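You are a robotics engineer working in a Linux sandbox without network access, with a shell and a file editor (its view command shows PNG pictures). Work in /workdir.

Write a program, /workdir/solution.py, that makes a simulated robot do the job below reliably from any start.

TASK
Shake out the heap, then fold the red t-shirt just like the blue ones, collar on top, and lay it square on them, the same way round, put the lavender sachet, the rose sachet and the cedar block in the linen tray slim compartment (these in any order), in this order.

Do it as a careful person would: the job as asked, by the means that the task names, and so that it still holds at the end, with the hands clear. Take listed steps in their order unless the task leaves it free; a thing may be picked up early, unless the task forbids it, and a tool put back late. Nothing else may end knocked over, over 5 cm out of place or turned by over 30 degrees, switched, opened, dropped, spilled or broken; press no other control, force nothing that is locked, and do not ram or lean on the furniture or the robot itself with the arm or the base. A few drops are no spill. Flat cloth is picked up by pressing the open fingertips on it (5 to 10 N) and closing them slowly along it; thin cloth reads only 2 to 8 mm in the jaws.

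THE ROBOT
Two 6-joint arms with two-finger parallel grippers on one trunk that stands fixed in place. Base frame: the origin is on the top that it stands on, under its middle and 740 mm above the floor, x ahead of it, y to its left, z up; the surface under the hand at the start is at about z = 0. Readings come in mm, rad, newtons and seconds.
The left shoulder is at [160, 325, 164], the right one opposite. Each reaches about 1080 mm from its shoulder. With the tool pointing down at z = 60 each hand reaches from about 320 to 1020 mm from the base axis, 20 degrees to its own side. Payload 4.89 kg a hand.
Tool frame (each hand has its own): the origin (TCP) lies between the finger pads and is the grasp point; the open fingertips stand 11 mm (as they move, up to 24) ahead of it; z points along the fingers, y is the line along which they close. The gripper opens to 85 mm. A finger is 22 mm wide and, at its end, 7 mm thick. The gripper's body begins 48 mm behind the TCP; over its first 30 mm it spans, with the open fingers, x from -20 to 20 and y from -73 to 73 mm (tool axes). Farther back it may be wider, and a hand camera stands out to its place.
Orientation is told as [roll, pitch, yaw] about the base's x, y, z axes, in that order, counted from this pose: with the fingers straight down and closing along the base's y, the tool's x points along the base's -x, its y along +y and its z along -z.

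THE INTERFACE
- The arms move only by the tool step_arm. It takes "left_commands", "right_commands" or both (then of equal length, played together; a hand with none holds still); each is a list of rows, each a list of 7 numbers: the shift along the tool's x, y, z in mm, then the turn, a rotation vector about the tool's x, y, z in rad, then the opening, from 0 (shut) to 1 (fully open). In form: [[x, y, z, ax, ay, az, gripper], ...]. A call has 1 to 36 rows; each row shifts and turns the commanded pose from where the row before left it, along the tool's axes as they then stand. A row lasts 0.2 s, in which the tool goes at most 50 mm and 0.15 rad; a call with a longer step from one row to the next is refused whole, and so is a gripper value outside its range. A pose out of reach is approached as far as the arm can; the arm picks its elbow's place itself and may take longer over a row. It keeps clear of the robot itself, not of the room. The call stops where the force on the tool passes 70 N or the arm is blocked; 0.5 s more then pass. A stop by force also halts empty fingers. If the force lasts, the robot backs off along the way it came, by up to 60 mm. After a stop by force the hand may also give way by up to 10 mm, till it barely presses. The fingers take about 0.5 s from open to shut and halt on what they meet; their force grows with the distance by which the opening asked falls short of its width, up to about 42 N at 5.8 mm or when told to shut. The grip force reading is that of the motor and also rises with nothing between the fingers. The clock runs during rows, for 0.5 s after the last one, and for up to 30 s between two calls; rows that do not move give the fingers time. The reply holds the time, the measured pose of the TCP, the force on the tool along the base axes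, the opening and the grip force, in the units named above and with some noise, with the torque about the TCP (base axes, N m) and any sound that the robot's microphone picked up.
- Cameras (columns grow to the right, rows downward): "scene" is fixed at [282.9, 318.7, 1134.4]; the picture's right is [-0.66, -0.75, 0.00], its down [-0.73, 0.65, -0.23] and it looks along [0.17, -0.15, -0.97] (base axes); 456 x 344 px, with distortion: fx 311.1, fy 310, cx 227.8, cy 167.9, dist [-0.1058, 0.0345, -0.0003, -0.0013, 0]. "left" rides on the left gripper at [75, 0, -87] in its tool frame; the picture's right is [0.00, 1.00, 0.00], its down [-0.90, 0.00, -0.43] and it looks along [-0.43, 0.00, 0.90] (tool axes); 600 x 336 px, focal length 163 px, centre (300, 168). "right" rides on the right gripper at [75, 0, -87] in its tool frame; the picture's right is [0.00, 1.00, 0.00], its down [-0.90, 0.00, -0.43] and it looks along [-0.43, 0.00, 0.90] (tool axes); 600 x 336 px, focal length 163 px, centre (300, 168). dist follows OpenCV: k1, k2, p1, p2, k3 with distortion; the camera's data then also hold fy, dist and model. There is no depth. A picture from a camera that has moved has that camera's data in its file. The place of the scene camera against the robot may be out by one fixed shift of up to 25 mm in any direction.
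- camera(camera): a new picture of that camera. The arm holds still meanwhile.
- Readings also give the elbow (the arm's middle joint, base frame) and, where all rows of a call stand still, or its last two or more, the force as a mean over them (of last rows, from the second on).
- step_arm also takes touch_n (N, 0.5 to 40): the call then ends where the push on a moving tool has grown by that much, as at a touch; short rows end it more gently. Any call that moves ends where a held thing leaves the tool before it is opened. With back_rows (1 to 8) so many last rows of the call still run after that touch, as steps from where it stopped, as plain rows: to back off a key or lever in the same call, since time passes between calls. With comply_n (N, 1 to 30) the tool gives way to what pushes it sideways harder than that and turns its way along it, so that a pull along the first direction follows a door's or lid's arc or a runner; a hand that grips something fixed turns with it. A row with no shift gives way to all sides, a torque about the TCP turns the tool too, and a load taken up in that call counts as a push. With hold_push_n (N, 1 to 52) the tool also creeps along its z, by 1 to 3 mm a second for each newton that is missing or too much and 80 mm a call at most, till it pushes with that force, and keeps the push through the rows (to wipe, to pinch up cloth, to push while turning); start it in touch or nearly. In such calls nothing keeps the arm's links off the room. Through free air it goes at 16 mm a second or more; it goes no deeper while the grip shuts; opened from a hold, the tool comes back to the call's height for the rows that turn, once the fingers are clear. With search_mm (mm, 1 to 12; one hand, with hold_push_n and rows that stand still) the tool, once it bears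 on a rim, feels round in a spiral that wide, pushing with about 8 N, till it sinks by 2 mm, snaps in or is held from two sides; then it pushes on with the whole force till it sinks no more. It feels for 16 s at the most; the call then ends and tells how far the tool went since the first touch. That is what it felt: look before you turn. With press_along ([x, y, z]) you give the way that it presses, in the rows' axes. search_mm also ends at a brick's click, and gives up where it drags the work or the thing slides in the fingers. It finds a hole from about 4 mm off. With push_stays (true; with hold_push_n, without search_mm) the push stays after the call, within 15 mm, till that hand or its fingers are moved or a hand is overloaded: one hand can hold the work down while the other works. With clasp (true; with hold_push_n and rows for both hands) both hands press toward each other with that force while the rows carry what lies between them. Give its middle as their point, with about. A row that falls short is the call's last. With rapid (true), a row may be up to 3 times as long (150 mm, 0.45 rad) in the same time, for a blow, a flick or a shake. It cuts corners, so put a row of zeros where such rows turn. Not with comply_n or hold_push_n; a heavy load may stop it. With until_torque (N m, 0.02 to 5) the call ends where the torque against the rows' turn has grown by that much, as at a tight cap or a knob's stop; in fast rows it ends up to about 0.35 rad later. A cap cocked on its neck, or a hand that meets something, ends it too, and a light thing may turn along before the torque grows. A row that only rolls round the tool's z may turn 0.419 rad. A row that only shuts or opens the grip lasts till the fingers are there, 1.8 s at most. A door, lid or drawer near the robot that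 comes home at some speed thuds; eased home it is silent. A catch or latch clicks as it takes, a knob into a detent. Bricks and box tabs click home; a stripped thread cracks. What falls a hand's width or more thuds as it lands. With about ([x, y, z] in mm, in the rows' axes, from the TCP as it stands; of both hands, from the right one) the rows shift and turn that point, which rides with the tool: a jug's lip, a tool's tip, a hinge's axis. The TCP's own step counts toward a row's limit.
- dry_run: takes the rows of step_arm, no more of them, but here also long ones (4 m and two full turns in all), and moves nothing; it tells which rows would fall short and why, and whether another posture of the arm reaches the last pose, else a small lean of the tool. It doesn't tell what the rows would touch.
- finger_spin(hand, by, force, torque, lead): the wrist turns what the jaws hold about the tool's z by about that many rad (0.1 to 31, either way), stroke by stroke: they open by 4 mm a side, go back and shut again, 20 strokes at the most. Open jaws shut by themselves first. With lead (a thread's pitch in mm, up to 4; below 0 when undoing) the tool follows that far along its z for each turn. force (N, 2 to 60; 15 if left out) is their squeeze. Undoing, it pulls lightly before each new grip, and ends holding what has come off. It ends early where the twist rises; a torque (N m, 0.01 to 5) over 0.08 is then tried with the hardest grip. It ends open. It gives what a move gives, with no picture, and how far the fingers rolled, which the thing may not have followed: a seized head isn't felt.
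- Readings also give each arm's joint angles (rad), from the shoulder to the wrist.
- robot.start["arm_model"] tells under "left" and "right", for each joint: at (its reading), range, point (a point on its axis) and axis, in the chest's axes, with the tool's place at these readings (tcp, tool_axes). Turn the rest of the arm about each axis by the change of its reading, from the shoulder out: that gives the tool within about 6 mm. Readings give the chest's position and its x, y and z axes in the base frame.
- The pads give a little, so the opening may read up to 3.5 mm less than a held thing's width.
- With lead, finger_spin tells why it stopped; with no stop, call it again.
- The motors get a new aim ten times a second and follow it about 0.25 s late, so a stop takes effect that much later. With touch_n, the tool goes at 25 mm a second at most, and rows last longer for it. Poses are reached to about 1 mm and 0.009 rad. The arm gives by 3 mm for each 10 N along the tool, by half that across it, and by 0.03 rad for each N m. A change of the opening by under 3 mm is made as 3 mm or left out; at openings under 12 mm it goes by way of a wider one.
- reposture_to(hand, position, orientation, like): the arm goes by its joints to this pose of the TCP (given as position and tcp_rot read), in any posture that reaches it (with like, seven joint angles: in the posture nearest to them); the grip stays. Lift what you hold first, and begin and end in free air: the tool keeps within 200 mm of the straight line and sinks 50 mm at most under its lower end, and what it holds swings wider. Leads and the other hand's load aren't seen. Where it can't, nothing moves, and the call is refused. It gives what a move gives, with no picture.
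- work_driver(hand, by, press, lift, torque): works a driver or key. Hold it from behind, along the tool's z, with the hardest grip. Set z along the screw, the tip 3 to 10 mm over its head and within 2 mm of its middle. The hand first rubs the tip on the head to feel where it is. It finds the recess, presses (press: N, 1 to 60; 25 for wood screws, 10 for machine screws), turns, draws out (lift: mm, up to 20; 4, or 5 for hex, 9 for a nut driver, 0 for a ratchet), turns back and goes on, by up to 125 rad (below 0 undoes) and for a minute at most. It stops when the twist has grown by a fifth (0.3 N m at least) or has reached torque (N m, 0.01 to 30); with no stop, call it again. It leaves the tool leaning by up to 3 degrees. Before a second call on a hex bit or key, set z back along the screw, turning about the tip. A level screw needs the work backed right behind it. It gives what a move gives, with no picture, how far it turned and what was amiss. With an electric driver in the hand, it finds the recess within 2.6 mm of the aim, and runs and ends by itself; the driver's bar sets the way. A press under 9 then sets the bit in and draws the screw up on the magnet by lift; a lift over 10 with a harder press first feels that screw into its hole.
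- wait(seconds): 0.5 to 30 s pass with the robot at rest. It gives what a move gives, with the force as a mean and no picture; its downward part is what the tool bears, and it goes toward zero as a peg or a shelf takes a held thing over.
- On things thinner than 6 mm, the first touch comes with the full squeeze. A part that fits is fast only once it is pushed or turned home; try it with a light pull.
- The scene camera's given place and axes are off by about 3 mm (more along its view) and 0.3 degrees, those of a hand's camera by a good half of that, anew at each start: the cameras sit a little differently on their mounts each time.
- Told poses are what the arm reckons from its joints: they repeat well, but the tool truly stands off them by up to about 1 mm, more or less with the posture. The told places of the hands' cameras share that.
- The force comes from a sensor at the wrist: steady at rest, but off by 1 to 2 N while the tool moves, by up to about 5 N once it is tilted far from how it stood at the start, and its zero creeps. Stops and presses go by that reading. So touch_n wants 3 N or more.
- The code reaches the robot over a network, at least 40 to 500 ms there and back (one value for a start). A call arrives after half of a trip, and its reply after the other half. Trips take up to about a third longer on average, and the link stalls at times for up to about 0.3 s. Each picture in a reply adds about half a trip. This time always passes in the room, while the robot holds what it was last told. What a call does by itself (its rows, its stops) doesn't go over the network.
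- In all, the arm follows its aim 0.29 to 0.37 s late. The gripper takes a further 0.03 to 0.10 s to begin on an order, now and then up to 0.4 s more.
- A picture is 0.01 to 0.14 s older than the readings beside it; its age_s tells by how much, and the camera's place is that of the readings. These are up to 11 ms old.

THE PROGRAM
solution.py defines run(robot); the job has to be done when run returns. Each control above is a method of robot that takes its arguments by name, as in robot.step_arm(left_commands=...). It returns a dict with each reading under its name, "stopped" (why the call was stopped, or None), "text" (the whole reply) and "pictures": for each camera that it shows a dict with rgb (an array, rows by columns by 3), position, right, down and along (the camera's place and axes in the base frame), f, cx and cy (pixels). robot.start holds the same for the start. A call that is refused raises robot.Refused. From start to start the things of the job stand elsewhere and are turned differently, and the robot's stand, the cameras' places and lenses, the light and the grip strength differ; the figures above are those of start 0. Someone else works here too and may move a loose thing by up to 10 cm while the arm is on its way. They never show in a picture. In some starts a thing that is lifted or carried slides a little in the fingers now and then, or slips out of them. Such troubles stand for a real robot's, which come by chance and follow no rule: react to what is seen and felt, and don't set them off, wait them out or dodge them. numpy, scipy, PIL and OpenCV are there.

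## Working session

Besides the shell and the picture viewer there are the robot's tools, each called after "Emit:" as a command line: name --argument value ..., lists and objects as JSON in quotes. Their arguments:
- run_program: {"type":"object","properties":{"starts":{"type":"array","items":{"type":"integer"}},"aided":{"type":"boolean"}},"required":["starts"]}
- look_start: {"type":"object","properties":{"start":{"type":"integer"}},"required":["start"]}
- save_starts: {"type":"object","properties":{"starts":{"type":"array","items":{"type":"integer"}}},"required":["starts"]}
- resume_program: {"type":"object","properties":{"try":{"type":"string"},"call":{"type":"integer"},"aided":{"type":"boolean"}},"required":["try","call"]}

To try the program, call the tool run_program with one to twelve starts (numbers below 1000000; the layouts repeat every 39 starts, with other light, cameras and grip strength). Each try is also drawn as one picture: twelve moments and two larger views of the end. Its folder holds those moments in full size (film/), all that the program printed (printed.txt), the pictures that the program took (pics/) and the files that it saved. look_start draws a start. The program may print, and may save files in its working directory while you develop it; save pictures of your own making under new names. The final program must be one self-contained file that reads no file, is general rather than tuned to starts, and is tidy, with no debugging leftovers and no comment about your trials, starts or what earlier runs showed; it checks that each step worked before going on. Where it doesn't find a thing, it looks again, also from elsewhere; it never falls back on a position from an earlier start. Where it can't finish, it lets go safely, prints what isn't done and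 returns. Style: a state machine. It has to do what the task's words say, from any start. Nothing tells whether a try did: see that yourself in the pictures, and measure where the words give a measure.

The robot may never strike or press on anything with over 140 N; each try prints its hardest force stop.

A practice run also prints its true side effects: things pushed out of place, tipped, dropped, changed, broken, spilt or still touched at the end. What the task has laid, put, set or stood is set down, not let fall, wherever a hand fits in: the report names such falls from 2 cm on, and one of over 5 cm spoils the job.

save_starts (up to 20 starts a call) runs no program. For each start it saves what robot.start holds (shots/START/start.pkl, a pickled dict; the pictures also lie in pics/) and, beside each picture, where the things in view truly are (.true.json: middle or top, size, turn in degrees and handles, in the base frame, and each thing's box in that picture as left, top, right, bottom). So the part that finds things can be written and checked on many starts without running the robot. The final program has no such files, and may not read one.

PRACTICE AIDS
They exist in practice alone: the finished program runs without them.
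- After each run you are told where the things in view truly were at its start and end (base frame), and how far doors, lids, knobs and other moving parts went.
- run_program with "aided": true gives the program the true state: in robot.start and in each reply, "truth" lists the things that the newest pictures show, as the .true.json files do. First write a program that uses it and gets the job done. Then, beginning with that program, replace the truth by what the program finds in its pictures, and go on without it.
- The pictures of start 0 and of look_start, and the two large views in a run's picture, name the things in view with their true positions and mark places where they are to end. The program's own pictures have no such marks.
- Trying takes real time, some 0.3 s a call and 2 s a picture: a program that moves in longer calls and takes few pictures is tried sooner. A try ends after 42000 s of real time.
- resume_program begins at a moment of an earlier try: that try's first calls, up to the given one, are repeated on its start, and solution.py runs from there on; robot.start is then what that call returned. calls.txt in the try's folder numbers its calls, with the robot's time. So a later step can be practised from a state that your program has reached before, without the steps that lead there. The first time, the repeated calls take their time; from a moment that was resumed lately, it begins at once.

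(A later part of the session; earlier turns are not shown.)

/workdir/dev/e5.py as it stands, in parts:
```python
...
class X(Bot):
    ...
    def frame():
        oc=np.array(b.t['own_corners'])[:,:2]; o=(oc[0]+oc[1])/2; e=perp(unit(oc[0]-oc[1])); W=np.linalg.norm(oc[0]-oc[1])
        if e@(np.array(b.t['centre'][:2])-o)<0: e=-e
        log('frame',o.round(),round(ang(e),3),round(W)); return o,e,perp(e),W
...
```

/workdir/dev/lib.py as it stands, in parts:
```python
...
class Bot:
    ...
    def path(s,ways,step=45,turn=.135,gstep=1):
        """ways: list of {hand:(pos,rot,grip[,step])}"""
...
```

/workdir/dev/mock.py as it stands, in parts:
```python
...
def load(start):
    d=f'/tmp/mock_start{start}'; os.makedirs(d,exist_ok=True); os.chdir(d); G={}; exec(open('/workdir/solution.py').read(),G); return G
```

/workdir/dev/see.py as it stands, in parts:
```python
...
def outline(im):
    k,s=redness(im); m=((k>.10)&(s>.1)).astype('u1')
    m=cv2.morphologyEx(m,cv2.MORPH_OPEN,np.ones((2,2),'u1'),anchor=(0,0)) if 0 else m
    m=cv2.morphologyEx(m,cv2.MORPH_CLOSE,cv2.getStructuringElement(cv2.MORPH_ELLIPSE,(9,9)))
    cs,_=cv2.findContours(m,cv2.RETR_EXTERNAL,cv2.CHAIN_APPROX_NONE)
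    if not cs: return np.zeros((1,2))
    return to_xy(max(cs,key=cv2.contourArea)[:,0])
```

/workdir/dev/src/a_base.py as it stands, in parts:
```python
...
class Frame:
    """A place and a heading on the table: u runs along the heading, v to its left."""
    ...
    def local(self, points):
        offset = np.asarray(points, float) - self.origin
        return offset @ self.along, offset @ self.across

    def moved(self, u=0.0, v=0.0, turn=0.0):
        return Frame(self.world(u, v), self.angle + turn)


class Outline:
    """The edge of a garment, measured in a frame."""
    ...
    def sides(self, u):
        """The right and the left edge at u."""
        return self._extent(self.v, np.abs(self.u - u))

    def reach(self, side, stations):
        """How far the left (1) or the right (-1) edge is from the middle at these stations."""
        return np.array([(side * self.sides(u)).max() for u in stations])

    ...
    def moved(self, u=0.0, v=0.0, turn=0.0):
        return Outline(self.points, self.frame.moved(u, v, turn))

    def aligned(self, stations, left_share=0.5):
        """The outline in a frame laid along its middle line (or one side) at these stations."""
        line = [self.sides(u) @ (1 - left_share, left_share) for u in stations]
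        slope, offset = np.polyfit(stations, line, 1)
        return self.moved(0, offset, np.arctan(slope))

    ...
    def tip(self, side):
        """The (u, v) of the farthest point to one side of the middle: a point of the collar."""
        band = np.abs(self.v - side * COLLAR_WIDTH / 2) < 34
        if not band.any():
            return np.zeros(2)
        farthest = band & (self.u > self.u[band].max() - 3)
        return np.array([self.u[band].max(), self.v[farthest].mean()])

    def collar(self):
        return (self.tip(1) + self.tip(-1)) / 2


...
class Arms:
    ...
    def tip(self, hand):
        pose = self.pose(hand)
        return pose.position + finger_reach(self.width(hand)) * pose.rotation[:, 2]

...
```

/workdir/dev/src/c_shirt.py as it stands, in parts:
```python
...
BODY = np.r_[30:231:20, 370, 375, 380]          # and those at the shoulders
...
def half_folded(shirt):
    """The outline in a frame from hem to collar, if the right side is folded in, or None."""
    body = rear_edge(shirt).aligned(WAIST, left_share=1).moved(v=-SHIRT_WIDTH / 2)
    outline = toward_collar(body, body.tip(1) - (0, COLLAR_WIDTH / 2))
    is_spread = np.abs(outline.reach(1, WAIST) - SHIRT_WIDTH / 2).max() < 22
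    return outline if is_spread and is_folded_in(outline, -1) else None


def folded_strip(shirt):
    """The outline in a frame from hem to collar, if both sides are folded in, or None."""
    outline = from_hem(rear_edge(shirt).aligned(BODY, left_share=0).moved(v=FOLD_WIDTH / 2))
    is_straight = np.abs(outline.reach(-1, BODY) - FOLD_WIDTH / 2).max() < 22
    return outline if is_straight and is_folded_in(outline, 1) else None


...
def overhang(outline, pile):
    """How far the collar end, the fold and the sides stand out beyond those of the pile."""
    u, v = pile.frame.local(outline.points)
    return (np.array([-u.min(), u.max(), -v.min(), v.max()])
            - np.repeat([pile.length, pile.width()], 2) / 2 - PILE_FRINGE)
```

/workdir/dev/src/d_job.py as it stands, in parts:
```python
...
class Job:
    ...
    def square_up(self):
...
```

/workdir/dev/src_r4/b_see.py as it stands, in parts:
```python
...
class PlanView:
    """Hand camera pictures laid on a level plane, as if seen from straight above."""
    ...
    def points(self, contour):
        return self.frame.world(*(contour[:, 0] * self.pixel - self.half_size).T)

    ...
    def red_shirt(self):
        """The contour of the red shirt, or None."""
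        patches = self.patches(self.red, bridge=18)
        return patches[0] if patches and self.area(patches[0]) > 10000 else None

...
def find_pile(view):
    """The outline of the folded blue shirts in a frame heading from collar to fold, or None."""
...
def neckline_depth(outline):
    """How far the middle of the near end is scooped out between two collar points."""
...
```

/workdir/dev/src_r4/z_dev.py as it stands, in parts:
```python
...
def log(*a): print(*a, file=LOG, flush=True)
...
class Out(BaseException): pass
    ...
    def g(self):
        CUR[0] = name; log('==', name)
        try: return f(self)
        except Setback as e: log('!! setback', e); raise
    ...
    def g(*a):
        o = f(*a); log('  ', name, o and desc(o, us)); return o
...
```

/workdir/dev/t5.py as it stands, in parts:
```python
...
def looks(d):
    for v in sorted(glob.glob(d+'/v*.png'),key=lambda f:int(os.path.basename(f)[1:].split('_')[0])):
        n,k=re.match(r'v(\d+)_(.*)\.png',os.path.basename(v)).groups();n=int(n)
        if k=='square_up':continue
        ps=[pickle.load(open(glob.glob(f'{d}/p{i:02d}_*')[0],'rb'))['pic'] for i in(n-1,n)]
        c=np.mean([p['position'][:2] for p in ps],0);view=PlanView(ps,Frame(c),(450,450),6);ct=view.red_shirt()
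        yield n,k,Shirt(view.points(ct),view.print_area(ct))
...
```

View /workdir/dev/v.png

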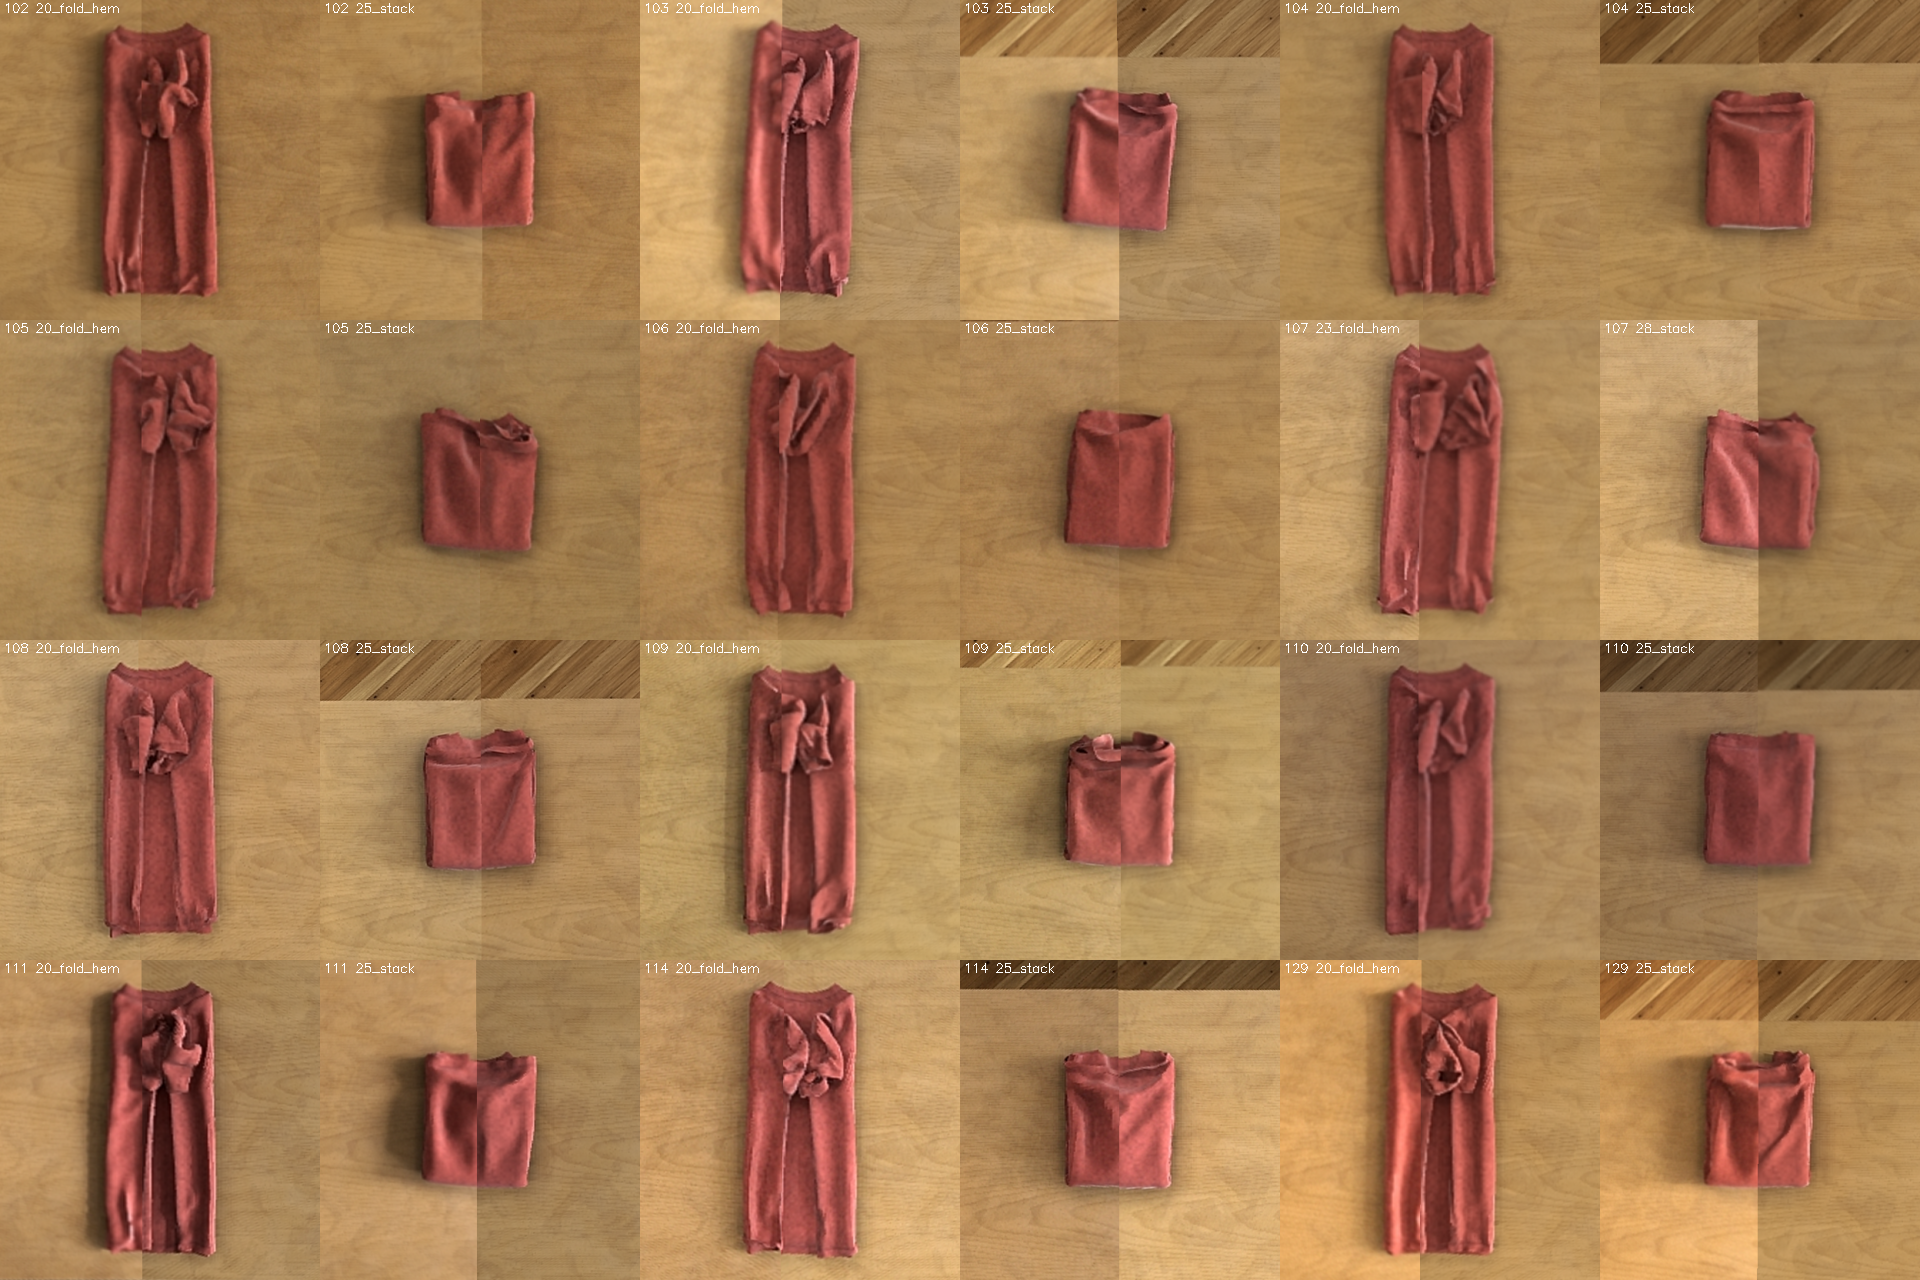

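```bash
cd /workdir; cat > dev/q2.py <<'E'
import sys;sys.path.insert(0,'/workdir/dev');from t5 import *
R=[];H=[]
for d in sorted(glob.glob('/workdir/runs/014_*')+glob.glob('/workdir/runs/012_start9[1-5]')):
    out=d[-3:]
    for n,k,s in looks(d):
        if k=='fold_left':
            o=half_folded(s);h=[round(o.reach(-1,[u])[0]) for u in(30,120,220,300,370)]
        if k=='fold_hem':
            st=folded_strip(s).aligned(BODY);c=st.collar();sd=np.array([st.sides(u) for u in(30,120,220,300,370)])
    R.append(np.r_[c[1],-sd[:,0],sd[:,1]]);H.append(h)
    print(out,'half',h,'strip collar',c.round(),'tips',st.tip(1).round(),st.tip(-1).round(),'R',-sd[:,0].round(),'L',sd[:,1].round())
print(np.mean(H,0).round(),np.mean(R,0).round(1),np.std(R,0).round(1))
E
python3 dev/q2.py
cat > dev/q3.py <<'E'
import sys;sys.path.insert(0,'/workdir/dev');from t5 import *
for d in sorted(glob.glob(f'/workdir/runs/{sys.argv[1]}_*')):
    fs=sorted(glob.glob(d+'/p*_stack_left.pkl'))
    if not fs: continue
    D=pickle.load(open(fs[0],'rb'));P=[t for t in D['truth'] if t['name'].startswith('folded') and t['centre'][2]>30][0];F=Frame(P['centre'],np.radians(P['yaw']-90))
    pile=find_pile(PlanView([D['pic']],F,(260,240),38,1.5));out=[]
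    for v in sorted(glob.glob(d+'/v*square_up.png')):
        n=int(os.path.basename(v)[1:].split('_')[0]);D=pickle.load(open(glob.glob(f'{d}/p{n:02d}_*')[0],'rb'));t=D['truth'][0]
        view=PlanView([D['pic']],pile.frame,(300,260),60);pts=view.points(view.red_shirt());o=Outline(pts,pile.frame.moved(turn=np.pi))
        out.append('true %d seen %d (%s %s) %s'%(F.local(t['neck'][:2])[1],-o.collar()[1],o.tip(1).round(),o.tip(-1).round(),overhang(o,pile).round()))
    print(d[-3:],'pile v %.0f a %.1f'%(F.local(pile.frame.origin)[1],np.degrees(pile.frame.angle-F.angle)%360),*out,sep=' | ')
E
python3 dev/q3.py 014;  python3 dev/q3.py 012; python3 dev/q3.py 011
```

```text
t91 half [88, 89, 92, 91, 96] strip collar [431.   1.] tips [430.  57.] [432. -54.] R [92. 94. 94. 93. 93.] L [90. 94. 94. 93. 95.]
t92 half [93, 84, 85, 85, 87] strip collar [428.   2.] tips [424.  54.] [433. -49.] R [99. 88. 87. 85. 86.] L [89. 92. 87. 85. 84.]
t93 half [89, 90, 85, 85, 89] strip collar [430.   7.] tips [431.  60.] [428. -46.] R [90. 90. 86. 83. 86.] L [87. 91. 85. 86. 86.]
t94 half [95, 91, 85, 86, 88] strip collar [432.  -3.] tips [434.  51.] [430. -57.] R [95. 94. 88. 88. 90.] L [93. 94. 94. 88. 88.]
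t95 half [82, 84, 89, 88, 89] strip collar [433.   6.] tips [432.  57.] [434. -45.] R [84. 89. 89. 85. 87.] L [84. 90. 92. 91. 88.]
102 half [99, 97, 93, 91, 91] strip collar [434.   4.] tips [433.  59.] [436. -51.] R [92. 93. 88. 85. 86.] L [92. 93. 90. 89. 86.]
103 half [85, 89, 82, 82, 86] strip collar [435.   3.] tips [434.  55.] [435. -48.] R [87. 89. 82. 82. 86.] L [83. 89. 87. 85. 84.]
104 half [89, 89, 89, 89, 93] strip collar [432.   4.] tips [430.  58.] [434. -50.] R [87. 87. 84. 84. 86.] L [79. 89. 90. 88. 82.]
105 half [89, 91, 90, 88, 88] strip collar [424.   6.] tips [418.  54.] [429. -42.] R [90. 91. 89. 86. 84.] L [88. 91. 88. 84. 86.]
106 half [84, 79, 78, 77, 78] strip collar [438.   3.] tips [439.  55.] [437. -49.] R [87. 87. 83. 82. 85.] L [80. 87. 89. 84. 83.]
107 half [90, 88, 91, 88, 75] strip collar [427.  -1.] tips [425.  49.] [430. -51.] R [90. 92. 93. 94. 85.] L [90. 92. 89. 88. 86.]
108 half [90, 91, 93, 92, 96] strip collar [437.   7.] tips [435.  60.] [438. -46.] R [90. 89. 88. 87. 87.] L [88. 91. 90. 87. 87.]
109 half [86, 89, 88, 85, 80] strip collar [429.   3.] tips [427.  56.] [430. -51.] R [85. 90. 89. 86. 83.] L [87. 90. 87. 86. 83.]
110 half [86, 87, 87, 90, 95] strip collar [426.  13.] tips [424.  64.] [428. -38.] R [87. 87. 85. 84. 86.] L [83. 87. 87. 84. 86.]
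111 half [95, 93, 88, 88, 83] strip collar [435.   3.] tips [434.  56.] [436. -50.] R [88. 89. 86. 86. 83.] L [86. 91. 86. 82. 83.]
114 half [92, 93, 86, 85, 85] strip collar [436.  -1.] tips [437.  52.] [435. -54.] R [89. 91. 88. 84. 87.] L [89. 93. 88. 86. 85.]
129 half [90, 90, 85, 82, 85] strip collar [435.  -1.] tips [434.  51.] [436. -53.] R [88. 90. 86. 84. 84.] L [88. 90. 88. 84. 86.]
[90. 89. 87. 87. 87.] [ 3.4 89.5 90.  87.3 85.7 86.2 86.8 90.9 88.9 86.6 85.7] [3.8 3.6 2.3 3.1 3.2 2.4 3.8 2.  2.5 2.8 2.8]
102 | pile v 1 a 0.8 | true 13 seen 17 ([118.  28.] [118. -63.]) [ 1. -5.  6. 10.]
103 | pile v -1 a 359.4 | true 15 seen 14 ([102.  39.] [ 98. -68.]) [-17.   5.   3.   9.]
104 | pile v -0 a 0.3 | true -10 seen -9 ([100.  61.] [106. -43.]) [-11.  -1.   6.  -8.]
105 | pile v -2 a 359.6 | true -12 seen -12 ([104.  62.] [118. -37.]) [ 1.  7.  6. 10.]
106 | pile v 0 a 359.9 | true 9 seen 8 ([92. 42.] [ 94. -60.]) [-23.  13.  -4.  -4.] | true 0 seen 0 ([116.  52.] [120. -53.]) [  3. -11.   6.  -6.]
107 | pile v 1 a 359.3 | true 18 seen 9 ([118.  30.] [110. -48.]) [-1. -3.  5.  5.]
108 | pile v 0 a 0.5 | true 5 seen 6 ([114.  45.] [116. -58.]) [-3. -3.  9.  7.]
109 | pile v 1 a 0.0 | true -1 seen -1 ([98. 53.] [108. -51.]) [-10.  -6.   1.  -5.]
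110 | pile v -2 a 0.1 | true -3 seen -1 ([114.  52.] [120. -50.]) [ 2. -8.  7. -7.]
111 | pile v -3 a 359.6 | true 45 seen 0 ([120.  28.] [112. -29.]) [ 2. -8. -5. 11.]
114 | pile v -1 a 0.6 | true 1 seen 3 ([116.  50.] [114. -57.]) [-2. -4.  1.  9.]
129 | pile v 0 a 359.7 | true 7 seen 8 ([114.  43.] [108. -59.]) [-3. -1.  5.  9.]
t90 | pile v 3 a 359.8
t91 | pile v 3 a 359.8 | true 15 seen 15 ([118.  34.] [114. -65.]) [-1. -5.  5.  3.]
t92 | pile v -1 a 0.0 | true 13 seen 14 ([108.  37.] [104. -65.]) [-10.   4.   7.   3.]
t93 | pile v 2 a 0.4 | true -2 seen -2 ([100.  53.] [104. -48.]) [-15.   1.   7.  13.] | true 0 seen 0 ([114.  51.] [118. -52.]) [-1. -9.  7. 15.] | true -9 seen -9 ([118.  62.] [120. -42.]) [ 1. -9. 13. 13.]
t94 | pile v 1 a 359.6 | true 1 seen 4 ([112.  47.] [108. -55.]) [-6.  2.  3.  1.]
t95 | pile v -1 a 0.1 | true -4 seen -1 ([110.  57.] [116. -54.]) [-2. -6.  7. -5.]
t96 | pile v 1 a 359.7 | true 30 seen 14 ([120.  21.] [108. -51.]) [ 1.  3. 20.  8.] | true 47 seen 2 ([116.  22.] [114. -27.]) [ 5.  3. 14. 26.]
t97 | pile v -0 a 359.6 | true -7 seen -4 ([110.  59.] [114. -50.]) [-3. -1. 16.  8.] | true 0 seen 0 ([114.  53.] [118. -51.]) [ 1. -1. 14. 12.]
t78 | pile v 1 a 0.6 | true 1 seen 5 ([102.  44.] [108. -54.]) [-9. 19.  1.  5.] | true 4 seen 5 ([108.  45.] [108. -55.]) [-9. 15.  5.  3.]
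t79 | pile v 1 a 0.2 | true 53 seen 1 ([112.  19.] [112. -23.]) [ 2. 10. 10. 10.]
t80 | pile v 4 a 0.1 | true 12 seen 11 ([100.  39.] [ 94. -62.]) [-18.  20.   1.  21.] | true -1 seen 0 ([104.  53.] [104. -52.]) [-14.  16.   3.  11.]
t81 | pile v -0 a 0.2 | true 24 seen 24 ([96. 27.] [100. -76.]) [-18.  18.   0.   6.] | true 16 seen 14 ([106.  37.] [110. -66.]) [-8.  8. 14. 10.]
t82 | pile v -3 a 359.8 | true 12 seen 1 ([104.  56.] [102. -59.]) [-13.  -1.   3.   5.]
t84 | pile v -1 a 359.5 | true 40 seen 2 ([106.  20.] [ 98. -26.]) [-6. 20.  3.  5.] | true 40 seen 2 ([106.  20.] [ 98. -26.]) [-6. 20.  3.  5.]
t86 | pile v 1 a 359.9 | true -12 seen -5 ([88. 64.] [ 94. -54.]) [-24.  12.   6.  -2.]
t87 | pile v 1 a 359.7 | true 5 seen 1 ([100.  52.] [104. -55.]) [-13.  -3.  -1.   9.]
t88 | pile v -3 a 0.3 | true -5 seen -4 ([106.  56.] [110. -46.]) [-6. 18.  5. -1.] | true 11 seen 12 ([108.  37.] [104. -63.]) [-8. 12.  5.  5.]
t89 | pile v -1 a 360.0 | true 19 seen 5 ([106.  31.] [ 86. -41.]) [-12.  16.   5.  -3.] | true 11 seen 12 ([110.  38.] [104. -63.]) [-8. 10.  1.  7.]
```

```bash
cd /workdir; cat > dev/q4.py <<'E'
import sys;sys.path.insert(0,'/workdir/dev');from t5 import *
def collar_offset(outline):
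    rough = max(range(-57, 58, 3), key=lambda v: neckline_depth(outline.moved(v=v)))
    return rough, round(rough - outline.moved(v=rough, turn=np.pi).collar()[1]), round(neckline_depth(outline.moved(v=rough)))
for d in sorted(glob.glob(f'/workdir/runs/01[124]_*')):
    fs=sorted(glob.glob(d+'/p*_stack_left.pkl'))
    if not fs: continue
    D=pickle.load(open(fs[0],'rb'));P=[t for t in D['truth'] if t['name'].startswith('folded') and t['centre'][2]>30][0];F=Frame(P['centre'],np.radians(P['yaw']-90))
    pile=find_pile(PlanView([D['pic']],F,(260,240),38,1.5));out=[]
    for v in sorted(glob.glob(d+'/v*square_up.png')):
        n=int(os.path.basename(v)[1:].split('_')[0]);D=pickle.load(open(glob.glob(f'{d}/p{n:02d}_*')[0],'rb'));t=D['truth'][0]
        view=PlanView([D['pic']],pile.frame,(300,260),60);pts=view.points(view.red_shirt());o=Outline(pts,pile.frame)
        out.append('%d:%s'%(F.local(t['neck'][:2])[1],collar_offset(o)))
    print(d[-3:],*out,end='; ')
E
python3 dev/q4.py; echo; python3 - <<'E'
import re,glob
for f in sorted(glob.glob('/workdir/runs/014_start*/log.txt')):
    L=[l for l in open(f) if l.startswith(('  t','=='))]
    for i,l in enumerate(L):
        if l.startswith('=='): step=l[3:].strip()
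        if 'hold_push_n' in l and step in('shake_out','spread') and ' n2 ' in L[i+1]:
            print(f[-11:-8],step,[re.findall(r'([lr])\[[^\]]*\] F\[[^\]]*\] w([\d.]+) g([\d.-]+)',k) for k in L[i:i+4]].__repr__().replace("'",'').replace(', ',' '))
E
```

```text
t78 1:(0, 5, 12) 4:(6, 5, 14); t79 53:(-57, -37, 13); t80 12:(24, 11, 9) -1:(0, -1, 13); t81 24:(24, 25, 9) 16:(12, 15, 10); t82 12:(0, 1, 8); t84 40:(54, 37, 10) 40:(54, 36, 10); t86 -12:(-9, -5, 12); t87 5:(3, 1, 9); t88 -5:(-9, -5, 13) 11:(12, 13, 13); t89 19:(33, 17, 11) 11:(9, 12, 12); t90; t91 15:(30, 15, 10); t92 13:(24, 14, 12); t93 -2:(0, -2, 10) 0:(-3, 1, 12) -9:(-6, -10, 14); t94 1:(0, 4, 14); t95 -4:(-12, -1, 12); t96 30:(45, 27, 7) 47:(57, 45, 8); t97 -7:(-12, -4, 12) 0:(-6, -1, 10); 102 13:(18, 20, 6); 103 15:(24, 14, 11); 104 -10:(-18, -9, 11); 105 -12:(-30, -13, 12); 106 9:(12, 9, 10) 0:(-3, 0, 11); 107 18:(33, 17, 6); 108 5:(0, 6, 12); 109 -1:(-9, -2, 9); 110 -3:(-18, -1, 8); 111 45:(57, 39, 6); 114 1:(0, 3, 13); 129 7:(15, 8, 13); 
104 shake_out [[(l 7.5 3.7) (r 2.5 29.9)] [(l 2.5 9.0)] [(l 2.5 29.9)] [(l 2.0 29.9) (r 2.0 29.3)]]
104 spread [[(l 8.5 2.8) (r 7.5 3.5)] [(l 3.5 29.6) (r 3.5 29.9)] [(l 3.5 29.5) (r 3.5 29.8)] [(l 3.5 30.0) (r 3.5 30.2)]]
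105 shake_out [[(l 6.7 4.2) (r 2.3 26.6)] [(l 2.9 17.4)] [(l 2.3 16.4) (r 2.3 27.2)] [(l 2.3 17.0) (r 2.3 27.1)]]
105 spread [[(l 8.4 3.5) (r 3.2 32.6)] [(l 4.1 12.9)] [(l 4.1 12.5) (r 3.2 33.6)] [(l 4.1 13.0) (r 3.2 33.3)]]
107 spread [[(l 7.6 2.4) (r 6.4 4.9)] [(l 3.6 21.9) (r 3.6 18.6)] [(l 3.6 22.4) (r 3.6 17.6)] [(l 3.6 21.6) (r 3.6 18.0)]]
108 spread [[(l 3.7 25.4) (r 6.1 5.1)] [(r 4.1 21.8)] [(l 3.7 25.6) (r 4.1 22.0)] [(l 3.7 25.5) (r 4.1 21.6)]]
110 spread [[(l 6.8 4.5) (r 6.8 3.6)] [(l 3.5 37.1) (r 3.2 36.8)] [(l 3.5 36.5) (r 3.2 36.8)] [(l 3.5 36.6) (r 3.2 37.3)]]
114 spread [[(l 6.0 4.5) (r 3.6 30.8)] [(l 3.6 26.7)] [(l 3.6 26.9) (r 3.6 31.2)] [(l 3.6 26.9) (r 3.6 30.7)]]
129 spread [[(l 4.1 20.6) (r 7.5 3.2)] [(r 3.7 28.7)] [(l 4.1 20.3) (r 3.7 28.9)] [(l 4.1 20.3) (r 3.7 29.1)]]
```

```bash
cd /workdir; ls; ls dev dev/src; wc -l dev/src/*.py; cat dev/mk.sh; cat dev/ed.py
```

```text
__pycache__
dev
pics
runs
shots
solution.py
start0
dev:
e1.py
e2.py
e3.py
e4.py
e5.py
e6.py
ed.py
geo.py
lib.py
load.txt
m5.py
m6.py
m7.py
mk.sh
mock.py
p1.py
p2.py
q1.py
q2.py
q3.py
q4.py
s2.py
s3.py
see.py
sheet.py
sheet0.png
sheet1.png
src
src_r3
src_r4
stages.py
summ.py
t1.py
t2.py
t3.py
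t4.py
t5.py
t6.py
tsee.py
v.png
v1.png
w1.py

dev/src:
a_base.py
b_see.py
c_shirt.py
d_job.py
x_r3.py
x_r4.py
x_r5.py
x_stow.py
x_weak.py
z_dev.py
  350 dev/src/a_base.py
  183 dev/src/b_see.py
  115 dev/src/c_shirt.py
  484 dev/src/d_job.py
   48 dev/src/x_r3.py
   30 dev/src/x_r4.py
   10 dev/src/x_r5.py
   11 dev/src/x_stow.py
    8 dev/src/x_weak.py
   82 dev/src/z_dev.py
 1321 total
#!/bin/bash
# mk.sh [variant files...] : dev build ; mk.sh final : plain build
cd /workdir/dev/src
if [ "$1" = final ]; then cat a_base.py b_see.py c_shirt.py d_job.py > /workdir/solution.py
else cat a_base.py b_see.py c_shirt.py d_job.py z_dev.py "$@" > /workdir/solution.py; fi
def sub(f, a, b):
    p='/workdir/dev/src/'+f; s=open(p).read(); assert s.count(a)==1,(f,a,s.count(a)); open(p,'w').write(s.replace(a,b))
A,B,C,D='a_base.py','b_see.py','c_shirt.py','d_job.py'
```

```bash
cd /workdir; cat dev/src/a_base.py
```

```text
"""Shake out a t-shirt, fold it, stack it on the folded ones and stow the scented things.

Lengths are in mm and angles in rad, in the robot's base frame unless a Frame is named.
"""
from collections import Counter, namedtuple
from enum import Enum, auto

import cv2
import numpy as np
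from scipy.spatial.transform import Rotation

# The robot.
LEFT, RIGHT = HANDS = ("left", "right")
SIDE = {LEFT: 1, RIGHT: -1}
SHOULDER_AXIS = {LEFT: np.array([60.0, 420.0, 164.0]), RIGHT: np.array([60.0, -420.0, 164.0])}
ARM_LENGTH, ARM_OFFSET, WRIST_LINK, TOOL_LENGTH = 817.0, 134.0, 100.0, 242.0
BODY_RADIUS = 280.0             # a low wrist has to stay this far from its shoulder's axis
FINGERS_DOWN = np.diag([-1.0, 1.0, -1.0])
OPEN = 85.0
CAMERA_OFFSET = 75.0
GRIPPER_IN_PICTURE = np.array([
    (217, 183), (251, 183), (251, 222), (243, 266), (357, 266), (351, 218), (351, 183),
    (384, 183), (418, 234), (474, 234), (578, 336), (27, 336), (131, 234), (186, 234)])

# The things.
SHIRT_WIDTH, SHIRT_LENGTH, COLLAR_WIDTH = 318.0, 420.0, 102.0
PILE_HEIGHT = 48.0
PILE_FRINGE = np.array([9.0, 3.0, 3.0, 3.0])    # its rounded edges reach this far past its outline
TRAY_LENGTH, TRAY_WIDTH, RIM_HEIGHT, TRAY_FLOOR = 360.0, 260.0, 22.0, 6.0
SLOT_LENGTH, SLOT_WIDTH, WALL = 240.0, 66.0, 8.0
PILE_TO_SLOT = 171.0
Kind = namedtuple("Kind", "length width tint berth")
SMALL_THINGS = {    # tint: magenta and warmth against the table; berth: place along the slot
    "lavender sachet": Kind(54.0, 44.0, (0.18, -0.27), -71.0),
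    "rose sachet": Kind(54.0, 44.0, (0.12, -0.09), 71.0),
    "cedar block": Kind(48.0, 30.0, (0.10, 0.04), 0.0),
}
THING_HEIGHT = 20.0
GRIP_ROOM, GRIP_HEIGHT, CARRY_RISE = 9.0, 4.0, 34.0

# Handling the cloth.
Pinch = namedtuple("Pinch", "opening inset push")       # inset: from the edge to the TCP
TIP_PINCH = Pinch(30.0, 9.0, 7.0)
EDGE_PINCH = Pinch(34.0, 13.0, 7.0)
PACKET_PINCH = Pinch(48.0, 19.0, 9.0)
HOVER = 100.0
STROKE = 45.0                   # the opened fingers stroke this far to flatten the pinched pleat
LANE_START, LANE_HALF_WIDTH = 360.0, 280.0
HANG = ((0, 476, 0),)           # courses: place along the lane, height and lean of the fingertips
SHAKE = tuple((swing, 476, 0) for swing in (0, 60, -40, 60, -40))
LAY_AWAY = ((-40, 466, 0), (365, 46, 0), (400, 8, 0))
LAY_TOWARD = ((455, 450, 1.0), (455, 430, 1.0), (35, 40, 0.2), (0, 8, 0))
LAY_ACROSS = ((-30, 410, 0), (0, 250, 0), (170, 46, 0), (205, 8, 0))
FOLD_WIDTH, FOLD_LENGTH = 178.0, 210.0
FOLD_ALLOWANCE = 14.0           # a pinch draws the cloth outward and a crease takes some up
FOLD_SPRING = 13.0              # a pinched fold springs out this far when it is let go
SLEEVE_BIAS = 0.4               # how much a sleeve is taken toward the shoulder
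MOST_OVERHANG, MOST_SHORTFALL, MOST_SKEW = 15.0, 25.0, np.radians(6)    # against the pile


# ---------------------------------------------------------------- geometry

def heading(angle):
    return np.array([np.cos(angle), np.sin(angle)])


def bearing(vector):
    return float(np.arctan2(vector[1], vector[0]))


def distance(a, b):
    return float(np.linalg.norm(np.subtract(a, b)))


def nearest_turn(angle, near, period=np.pi):
    """The angle, changed by whole periods, that lies nearest to another."""
    return (angle - near + period / 2) % period - period / 2 + near


class Frame:
    """A place and a heading on the table: u runs along the heading, v to its left."""

    def __init__(self, origin, angle=0.0):
        self.origin, self.angle = np.array(origin[:2], float), float(angle)
        self.along, self.across = heading(angle), heading(angle + np.pi / 2)

    def world(self, u, v):
        return self.origin + np.multiply.outer(u, self.along) + np.multiply.outer(v, self.across)

    def local(self, points):
        offset = np.asarray(points, float) - self.origin
        return offset @ self.along, offset @ self.across

    def moved(self, u=0.0, v=0.0, turn=0.0):
        return Frame(self.world(u, v), self.angle + turn)


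class Outline:
    """The edge of a garment, measured in a frame."""

    def __init__(self, points, frame):
        self.points, self.frame = points, frame
        self.u, self.v = frame.local(points)
        self.length = self.u.max() - self.u.min()

    def sides(self, u):
        """The right and the left edge at u."""
        return self._extent(self.v, np.abs(self.u - u))

    def reach(self, side, stations):
        """How far the left (1) or the right (-1) edge is from the middle at these stations."""
        return np.array([(side * self.sides(u)).max() for u in stations])

    def ends(self, v):
        """The near and the far edge at v."""
        return self._extent(self.u, np.abs(self.v - v))

    @staticmethod
    def _extent(values, gaps):
        band = values[gaps <= gaps.min() + 3]
        return np.array([band.min(), band.max()])

    def moved(self, u=0.0, v=0.0, turn=0.0):
        return Outline(self.points, self.frame.moved(u, v, turn))

    def aligned(self, stations, left_share=0.5):
        """The outline in a frame laid along its middle line (or one side) at these stations."""
        line = [self.sides(u) @ (1 - left_share, left_share) for u in stations]
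        slope, offset = np.polyfit(stations, line, 1)
        return self.moved(0, offset, np.arctan(slope))

    def squared(self):
        """The outline of a folded garment in a frame at its middle, along its middle line."""
        stations = np.linspace(self.u.min() + 45, self.u.max() - 45, 12)
        straight = self.aligned(stations)
        return straight.moved(straight.u.min() + straight.length / 2)

    def width(self):
        stations = np.linspace(self.u.min() + 45, self.u.max() - 45, 12)
        return float(np.percentile([np.ptp(self.sides(u)) for u in stations], 80))

    def tip(self, side):
        """The (u, v) of the farthest point to one side of the middle: a point of the collar."""
        band = np.abs(self.v - side * COLLAR_WIDTH / 2) < 34
        if not band.any():
            return np.zeros(2)
        farthest = band & (self.u > self.u[band].max() - 3)
        return np.array([self.u[band].max(), self.v[farthest].mean()])

    def collar(self):
        return (self.tip(1) + self.tip(-1)) / 2


# ---------------------------------------------------------------- the arms

Pose = namedtuple("Pose", "position rotation opening")


def finger_reach(opening):
    """How far the fingertips stand ahead of the TCP."""
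    return float(np.interp(opening, [0, 34, 60, OPEN], [24, 23, 19, 11]))


def reach_to_spare(hand, pose):
    """By how much the arm could stretch beyond this pose."""
    tool = pose.rotation[:, 2]
    wrist = pose.position - TOOL_LENGTH * tool - SHOULDER_AXIS[hand]
    plane = bearing(wrist) + SIDE[hand] * np.arcsin(min(1, ARM_OFFSET / np.hypot(*wrist[:2])))
    link = np.cross(tool, np.append(heading(plane + np.pi / 2), 0))
    forearm = wrist - WRIST_LINK * link / np.linalg.norm(link)
    return ARM_LENGTH - np.hypot(forearm[:2] @ heading(plane), forearm[2])


def leaning(place, height, yaw, opening, lean=0.0, toward=0.0):
    """The pose with the fingertips at a place, the fingers leaning toward a bearing."""
    tilt = Rotation.from_rotvec(lean * np.append(heading(toward - np.pi / 2), 0))
    rotation = (tilt * Rotation.from_euler("z", yaw)).as_matrix() @ FINGERS_DOWN
    tip = np.array([place[0], place[1], height])
    return Pose(tip - finger_reach(opening) * rotation[:, 2], rotation, opening)


def aimed(hand, place, height, yaw, opening, lean=0.0, toward=0.0):
    """The pose with the fingertips at a place: leaning as given, else as little as reach allows."""
    if lean:
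        return leaning(place, height, yaw, opening, lean, toward)
    outward = bearing(np.subtract(place, SHOULDER_AXIS[hand][:2]))
    for lean in np.arange(0, 1.0, 0.04):
        pose = leaning(place, height, yaw, opening, lean, outward)
        if reach_to_spare(hand, pose) > 8:
            break
    return pose


def turn_between(start, end):
    """The rotation vector from one orientation to another, by the way that the wrist can turn."""
    turn = Rotation.from_matrix(start.T @ end).as_rotvec()
    halfway = start @ Rotation.from_rotvec(turn / 2).as_matrix()
    angle = np.linalg.norm(turn)
    return turn * (1 - 2 * np.pi / angle) if angle > 1.5 and halfway[0, 0] > 0.7 else turn


def shifted(pose, by, opening=None):
    return Pose(pose.position + by, pose.rotation, pose.opening if opening is None else opening)


def raised(poses, rise):
    return {hand: shifted(pose, [0, 0, rise]) for hand, pose in poses.items()}


def carried(pose, source, target):
    """The pose that brings what the hand holds from one frame on the table to another."""
    turn = Rotation.from_euler("z", target.angle - source.angle).as_matrix()
    place = target.world(*source.local(pose.position[:2]))
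    return Pose(np.append(place, pose.position[2]), turn @ pose.rotation, pose.opening)


class Arms:
    """Moves the hands through poses and keeps the latest readings."""

    def __init__(self, robot):
        self.robot, self.reading = robot, robot.start
        self.opening = {hand: min(OPEN, self.width(hand)) for hand in HANDS}

    def pose(self, hand):
        turn = Rotation.from_euler("xyz", self.reading[hand + "_tcp_rot"]).as_matrix()
        position = np.array(self.reading[hand + "_position"], float)
        return Pose(position, turn @ FINGERS_DOWN, self.opening[hand])

    def tip(self, hand):
        pose = self.pose(hand)
        return pose.position + finger_reach(self.width(hand)) * pose.rotation[:, 2]

    def yaw(self, hand):
        return bearing(self.pose(hand).rotation[:, 1]) - np.pi / 2

    def width(self, hand):
        return float(self.reading[hand + "_grip_width"])

    def pinching(self):
        return [hand for hand in HANDS if self.opening[hand] == 0]

    def holds_cloth(self):
        return self.pinching() and all(1 < self.width(hand) < 25 for hand in self.pinching())

    def holds_anything(self, hand):
        return self.width(hand) > 1 and self.reading[hand + "_grasp_force"] > 1.5

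    def picture(self, hand):
        return self.robot.camera(camera=hand)["pictures"][hand]

    def play(self, rows, **options):
        """Run one call's rows. False if it was refused or stopped."""
        try:
            self.reading = self.robot.step_arm(
                **{hand + "_commands": rows[hand] for hand in rows}, **options)
        except self.robot.Refused:
            return False
        for hand in rows:
            self.opening[hand] = rows[hand][-1][6] * OPEN
        return not self.reading["stopped"]

    def move(self, *waypoints, step=45.0, **options):
        """Go through waypoints, each a dict of poses by hand. True if the hands got there."""
        hands = [hand for hand in HANDS if any(hand in waypoint for waypoint in waypoints)]
        current = {hand: self.pose(hand) for hand in hands}
        path = []
        for waypoint in waypoints:
            target = {**current, **waypoint}
            path += self._between(current, target, step)
            current = target
        for first in range(0, len(path), 36):
            part = path[first:first + 36]
            rows = {hand: self._rows([self.pose(hand)] + [poses[hand] for poses in part])
                    for hand in hands}
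            if not self.play(rows, **options):
                return False
            if any(distance(self.pose(hand).position, part[-1][hand].position) > 12
                   for hand in hands):
                return False
        return True

    @staticmethod
    def _between(start, end, step):
        turns = {hand: turn_between(start[hand].rotation, end[hand].rotation) for hand in start}
        count = int(np.ceil(max(
            max(distance(start[hand].position, end[hand].position) / step,
                np.linalg.norm(turns[hand]) / 0.135, 1) for hand in start)))
        return [{hand: Pose(a.position + share * (end[hand].position - a.position),
                            a.rotation @ Rotation.from_rotvec(share * turns[hand]).as_matrix(),
                            a.opening + share * (end[hand].opening - a.opening))
                 for hand, a in start.items()}
                for share in np.arange(1, count + 1) / count]

    @staticmethod
    def _rows(poses):
        return [[*(a.rotation.T @ (b.position - a.position)).tolist(),
                 *Rotation.from_matrix(a.rotation.T @ b.rotation).as_rotvec().tolist(),
                 float(np.clip(b.opening / OPEN, 0, 1))] for a, b in zip(poses, poses[1:])]

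    def travel(self, target):
        """Take both hands to poses, round a corner where one has to pass behind the other."""
        start = {hand: self.pose(hand) for hand in HANDS}

        def gap(poses):
            return poses[LEFT].position - poses[RIGHT].position

        staggered = [poses for poses in (start, target)
                     if gap(poses)[0] < -220 and gap(poses)[1] < 200]
        if len(staggered) != 1:
            return self.move(target)
        abreast = target if staggered[0] is start else start
        corner = {hand: shifted(pose, [0, abreast[hand].position[1] - pose.position[1], 0])
                  for hand, pose in staggered[0].items()}
        return self.move(corner, target)

    def pinch(self, poses, push):
        """Press the fingertips on the cloth at these poses and close them along it."""
        if not self.move(raised(poses, 9)):
            return False
        shares = [1, 1, 1, 0.75, 0.5, 0.25, 0]
        self.play({hand: [[0] * 6 + [share * pose.opening / OPEN] for share in shares]
                   for hand, pose in poses.items()}, hold_push_n=push)
        return self.holds_cloth()

    def tighten(self):
        """Ease and shut again those fingers that have halted on the cloth with hardly any force."""
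        for _ in range(2):
            weak = [hand for hand in self.pinching() if self.reading[hand + "_grasp_force"] < 10]
            if weak:
                self.play({hand: [[0] * 6 + [0.03], [0] * 7] for hand in weak})

    def abreast(self, frame, course, span=None):
        """Waypoints along a frame with the hands side by side, their grips turned with them."""
        line = (self.tip(LEFT) - self.tip(RIGHT))[:2]
        turn = frame.angle + np.pi / 2 - bearing(line)
        span = span or np.linalg.norm(line)
        return [{hand: aimed(hand, frame.world(u, side * span / 2), height, self.yaw(hand) + turn,
                             self.opening[hand], lean, frame.angle)
                 for hand, side in SIDE.items()} for u, height, lean in course]

    def displaced(self, by, opening):
        """The poses of the pinching hands with the fingertips moved by so much."""
        tips = {hand: self.tip(hand) + by for hand in self.pinching()}
        return {hand: aimed(hand, tip[:2], tip[2], self.yaw(hand), opening)
                for hand, tip in tips.items()}

    def let_go(self, stroke=(0.0, 0.0)):
        """Open low over the cloth, stroke along it and rise."""
        return self.move(*[self.displaced(np.append(np.multiply(stroke, share), rise), 38.0)
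                           for share, rise in ((0, 3), (0, 5), (0.5, 5), (1, 6), (1, 80))])
```

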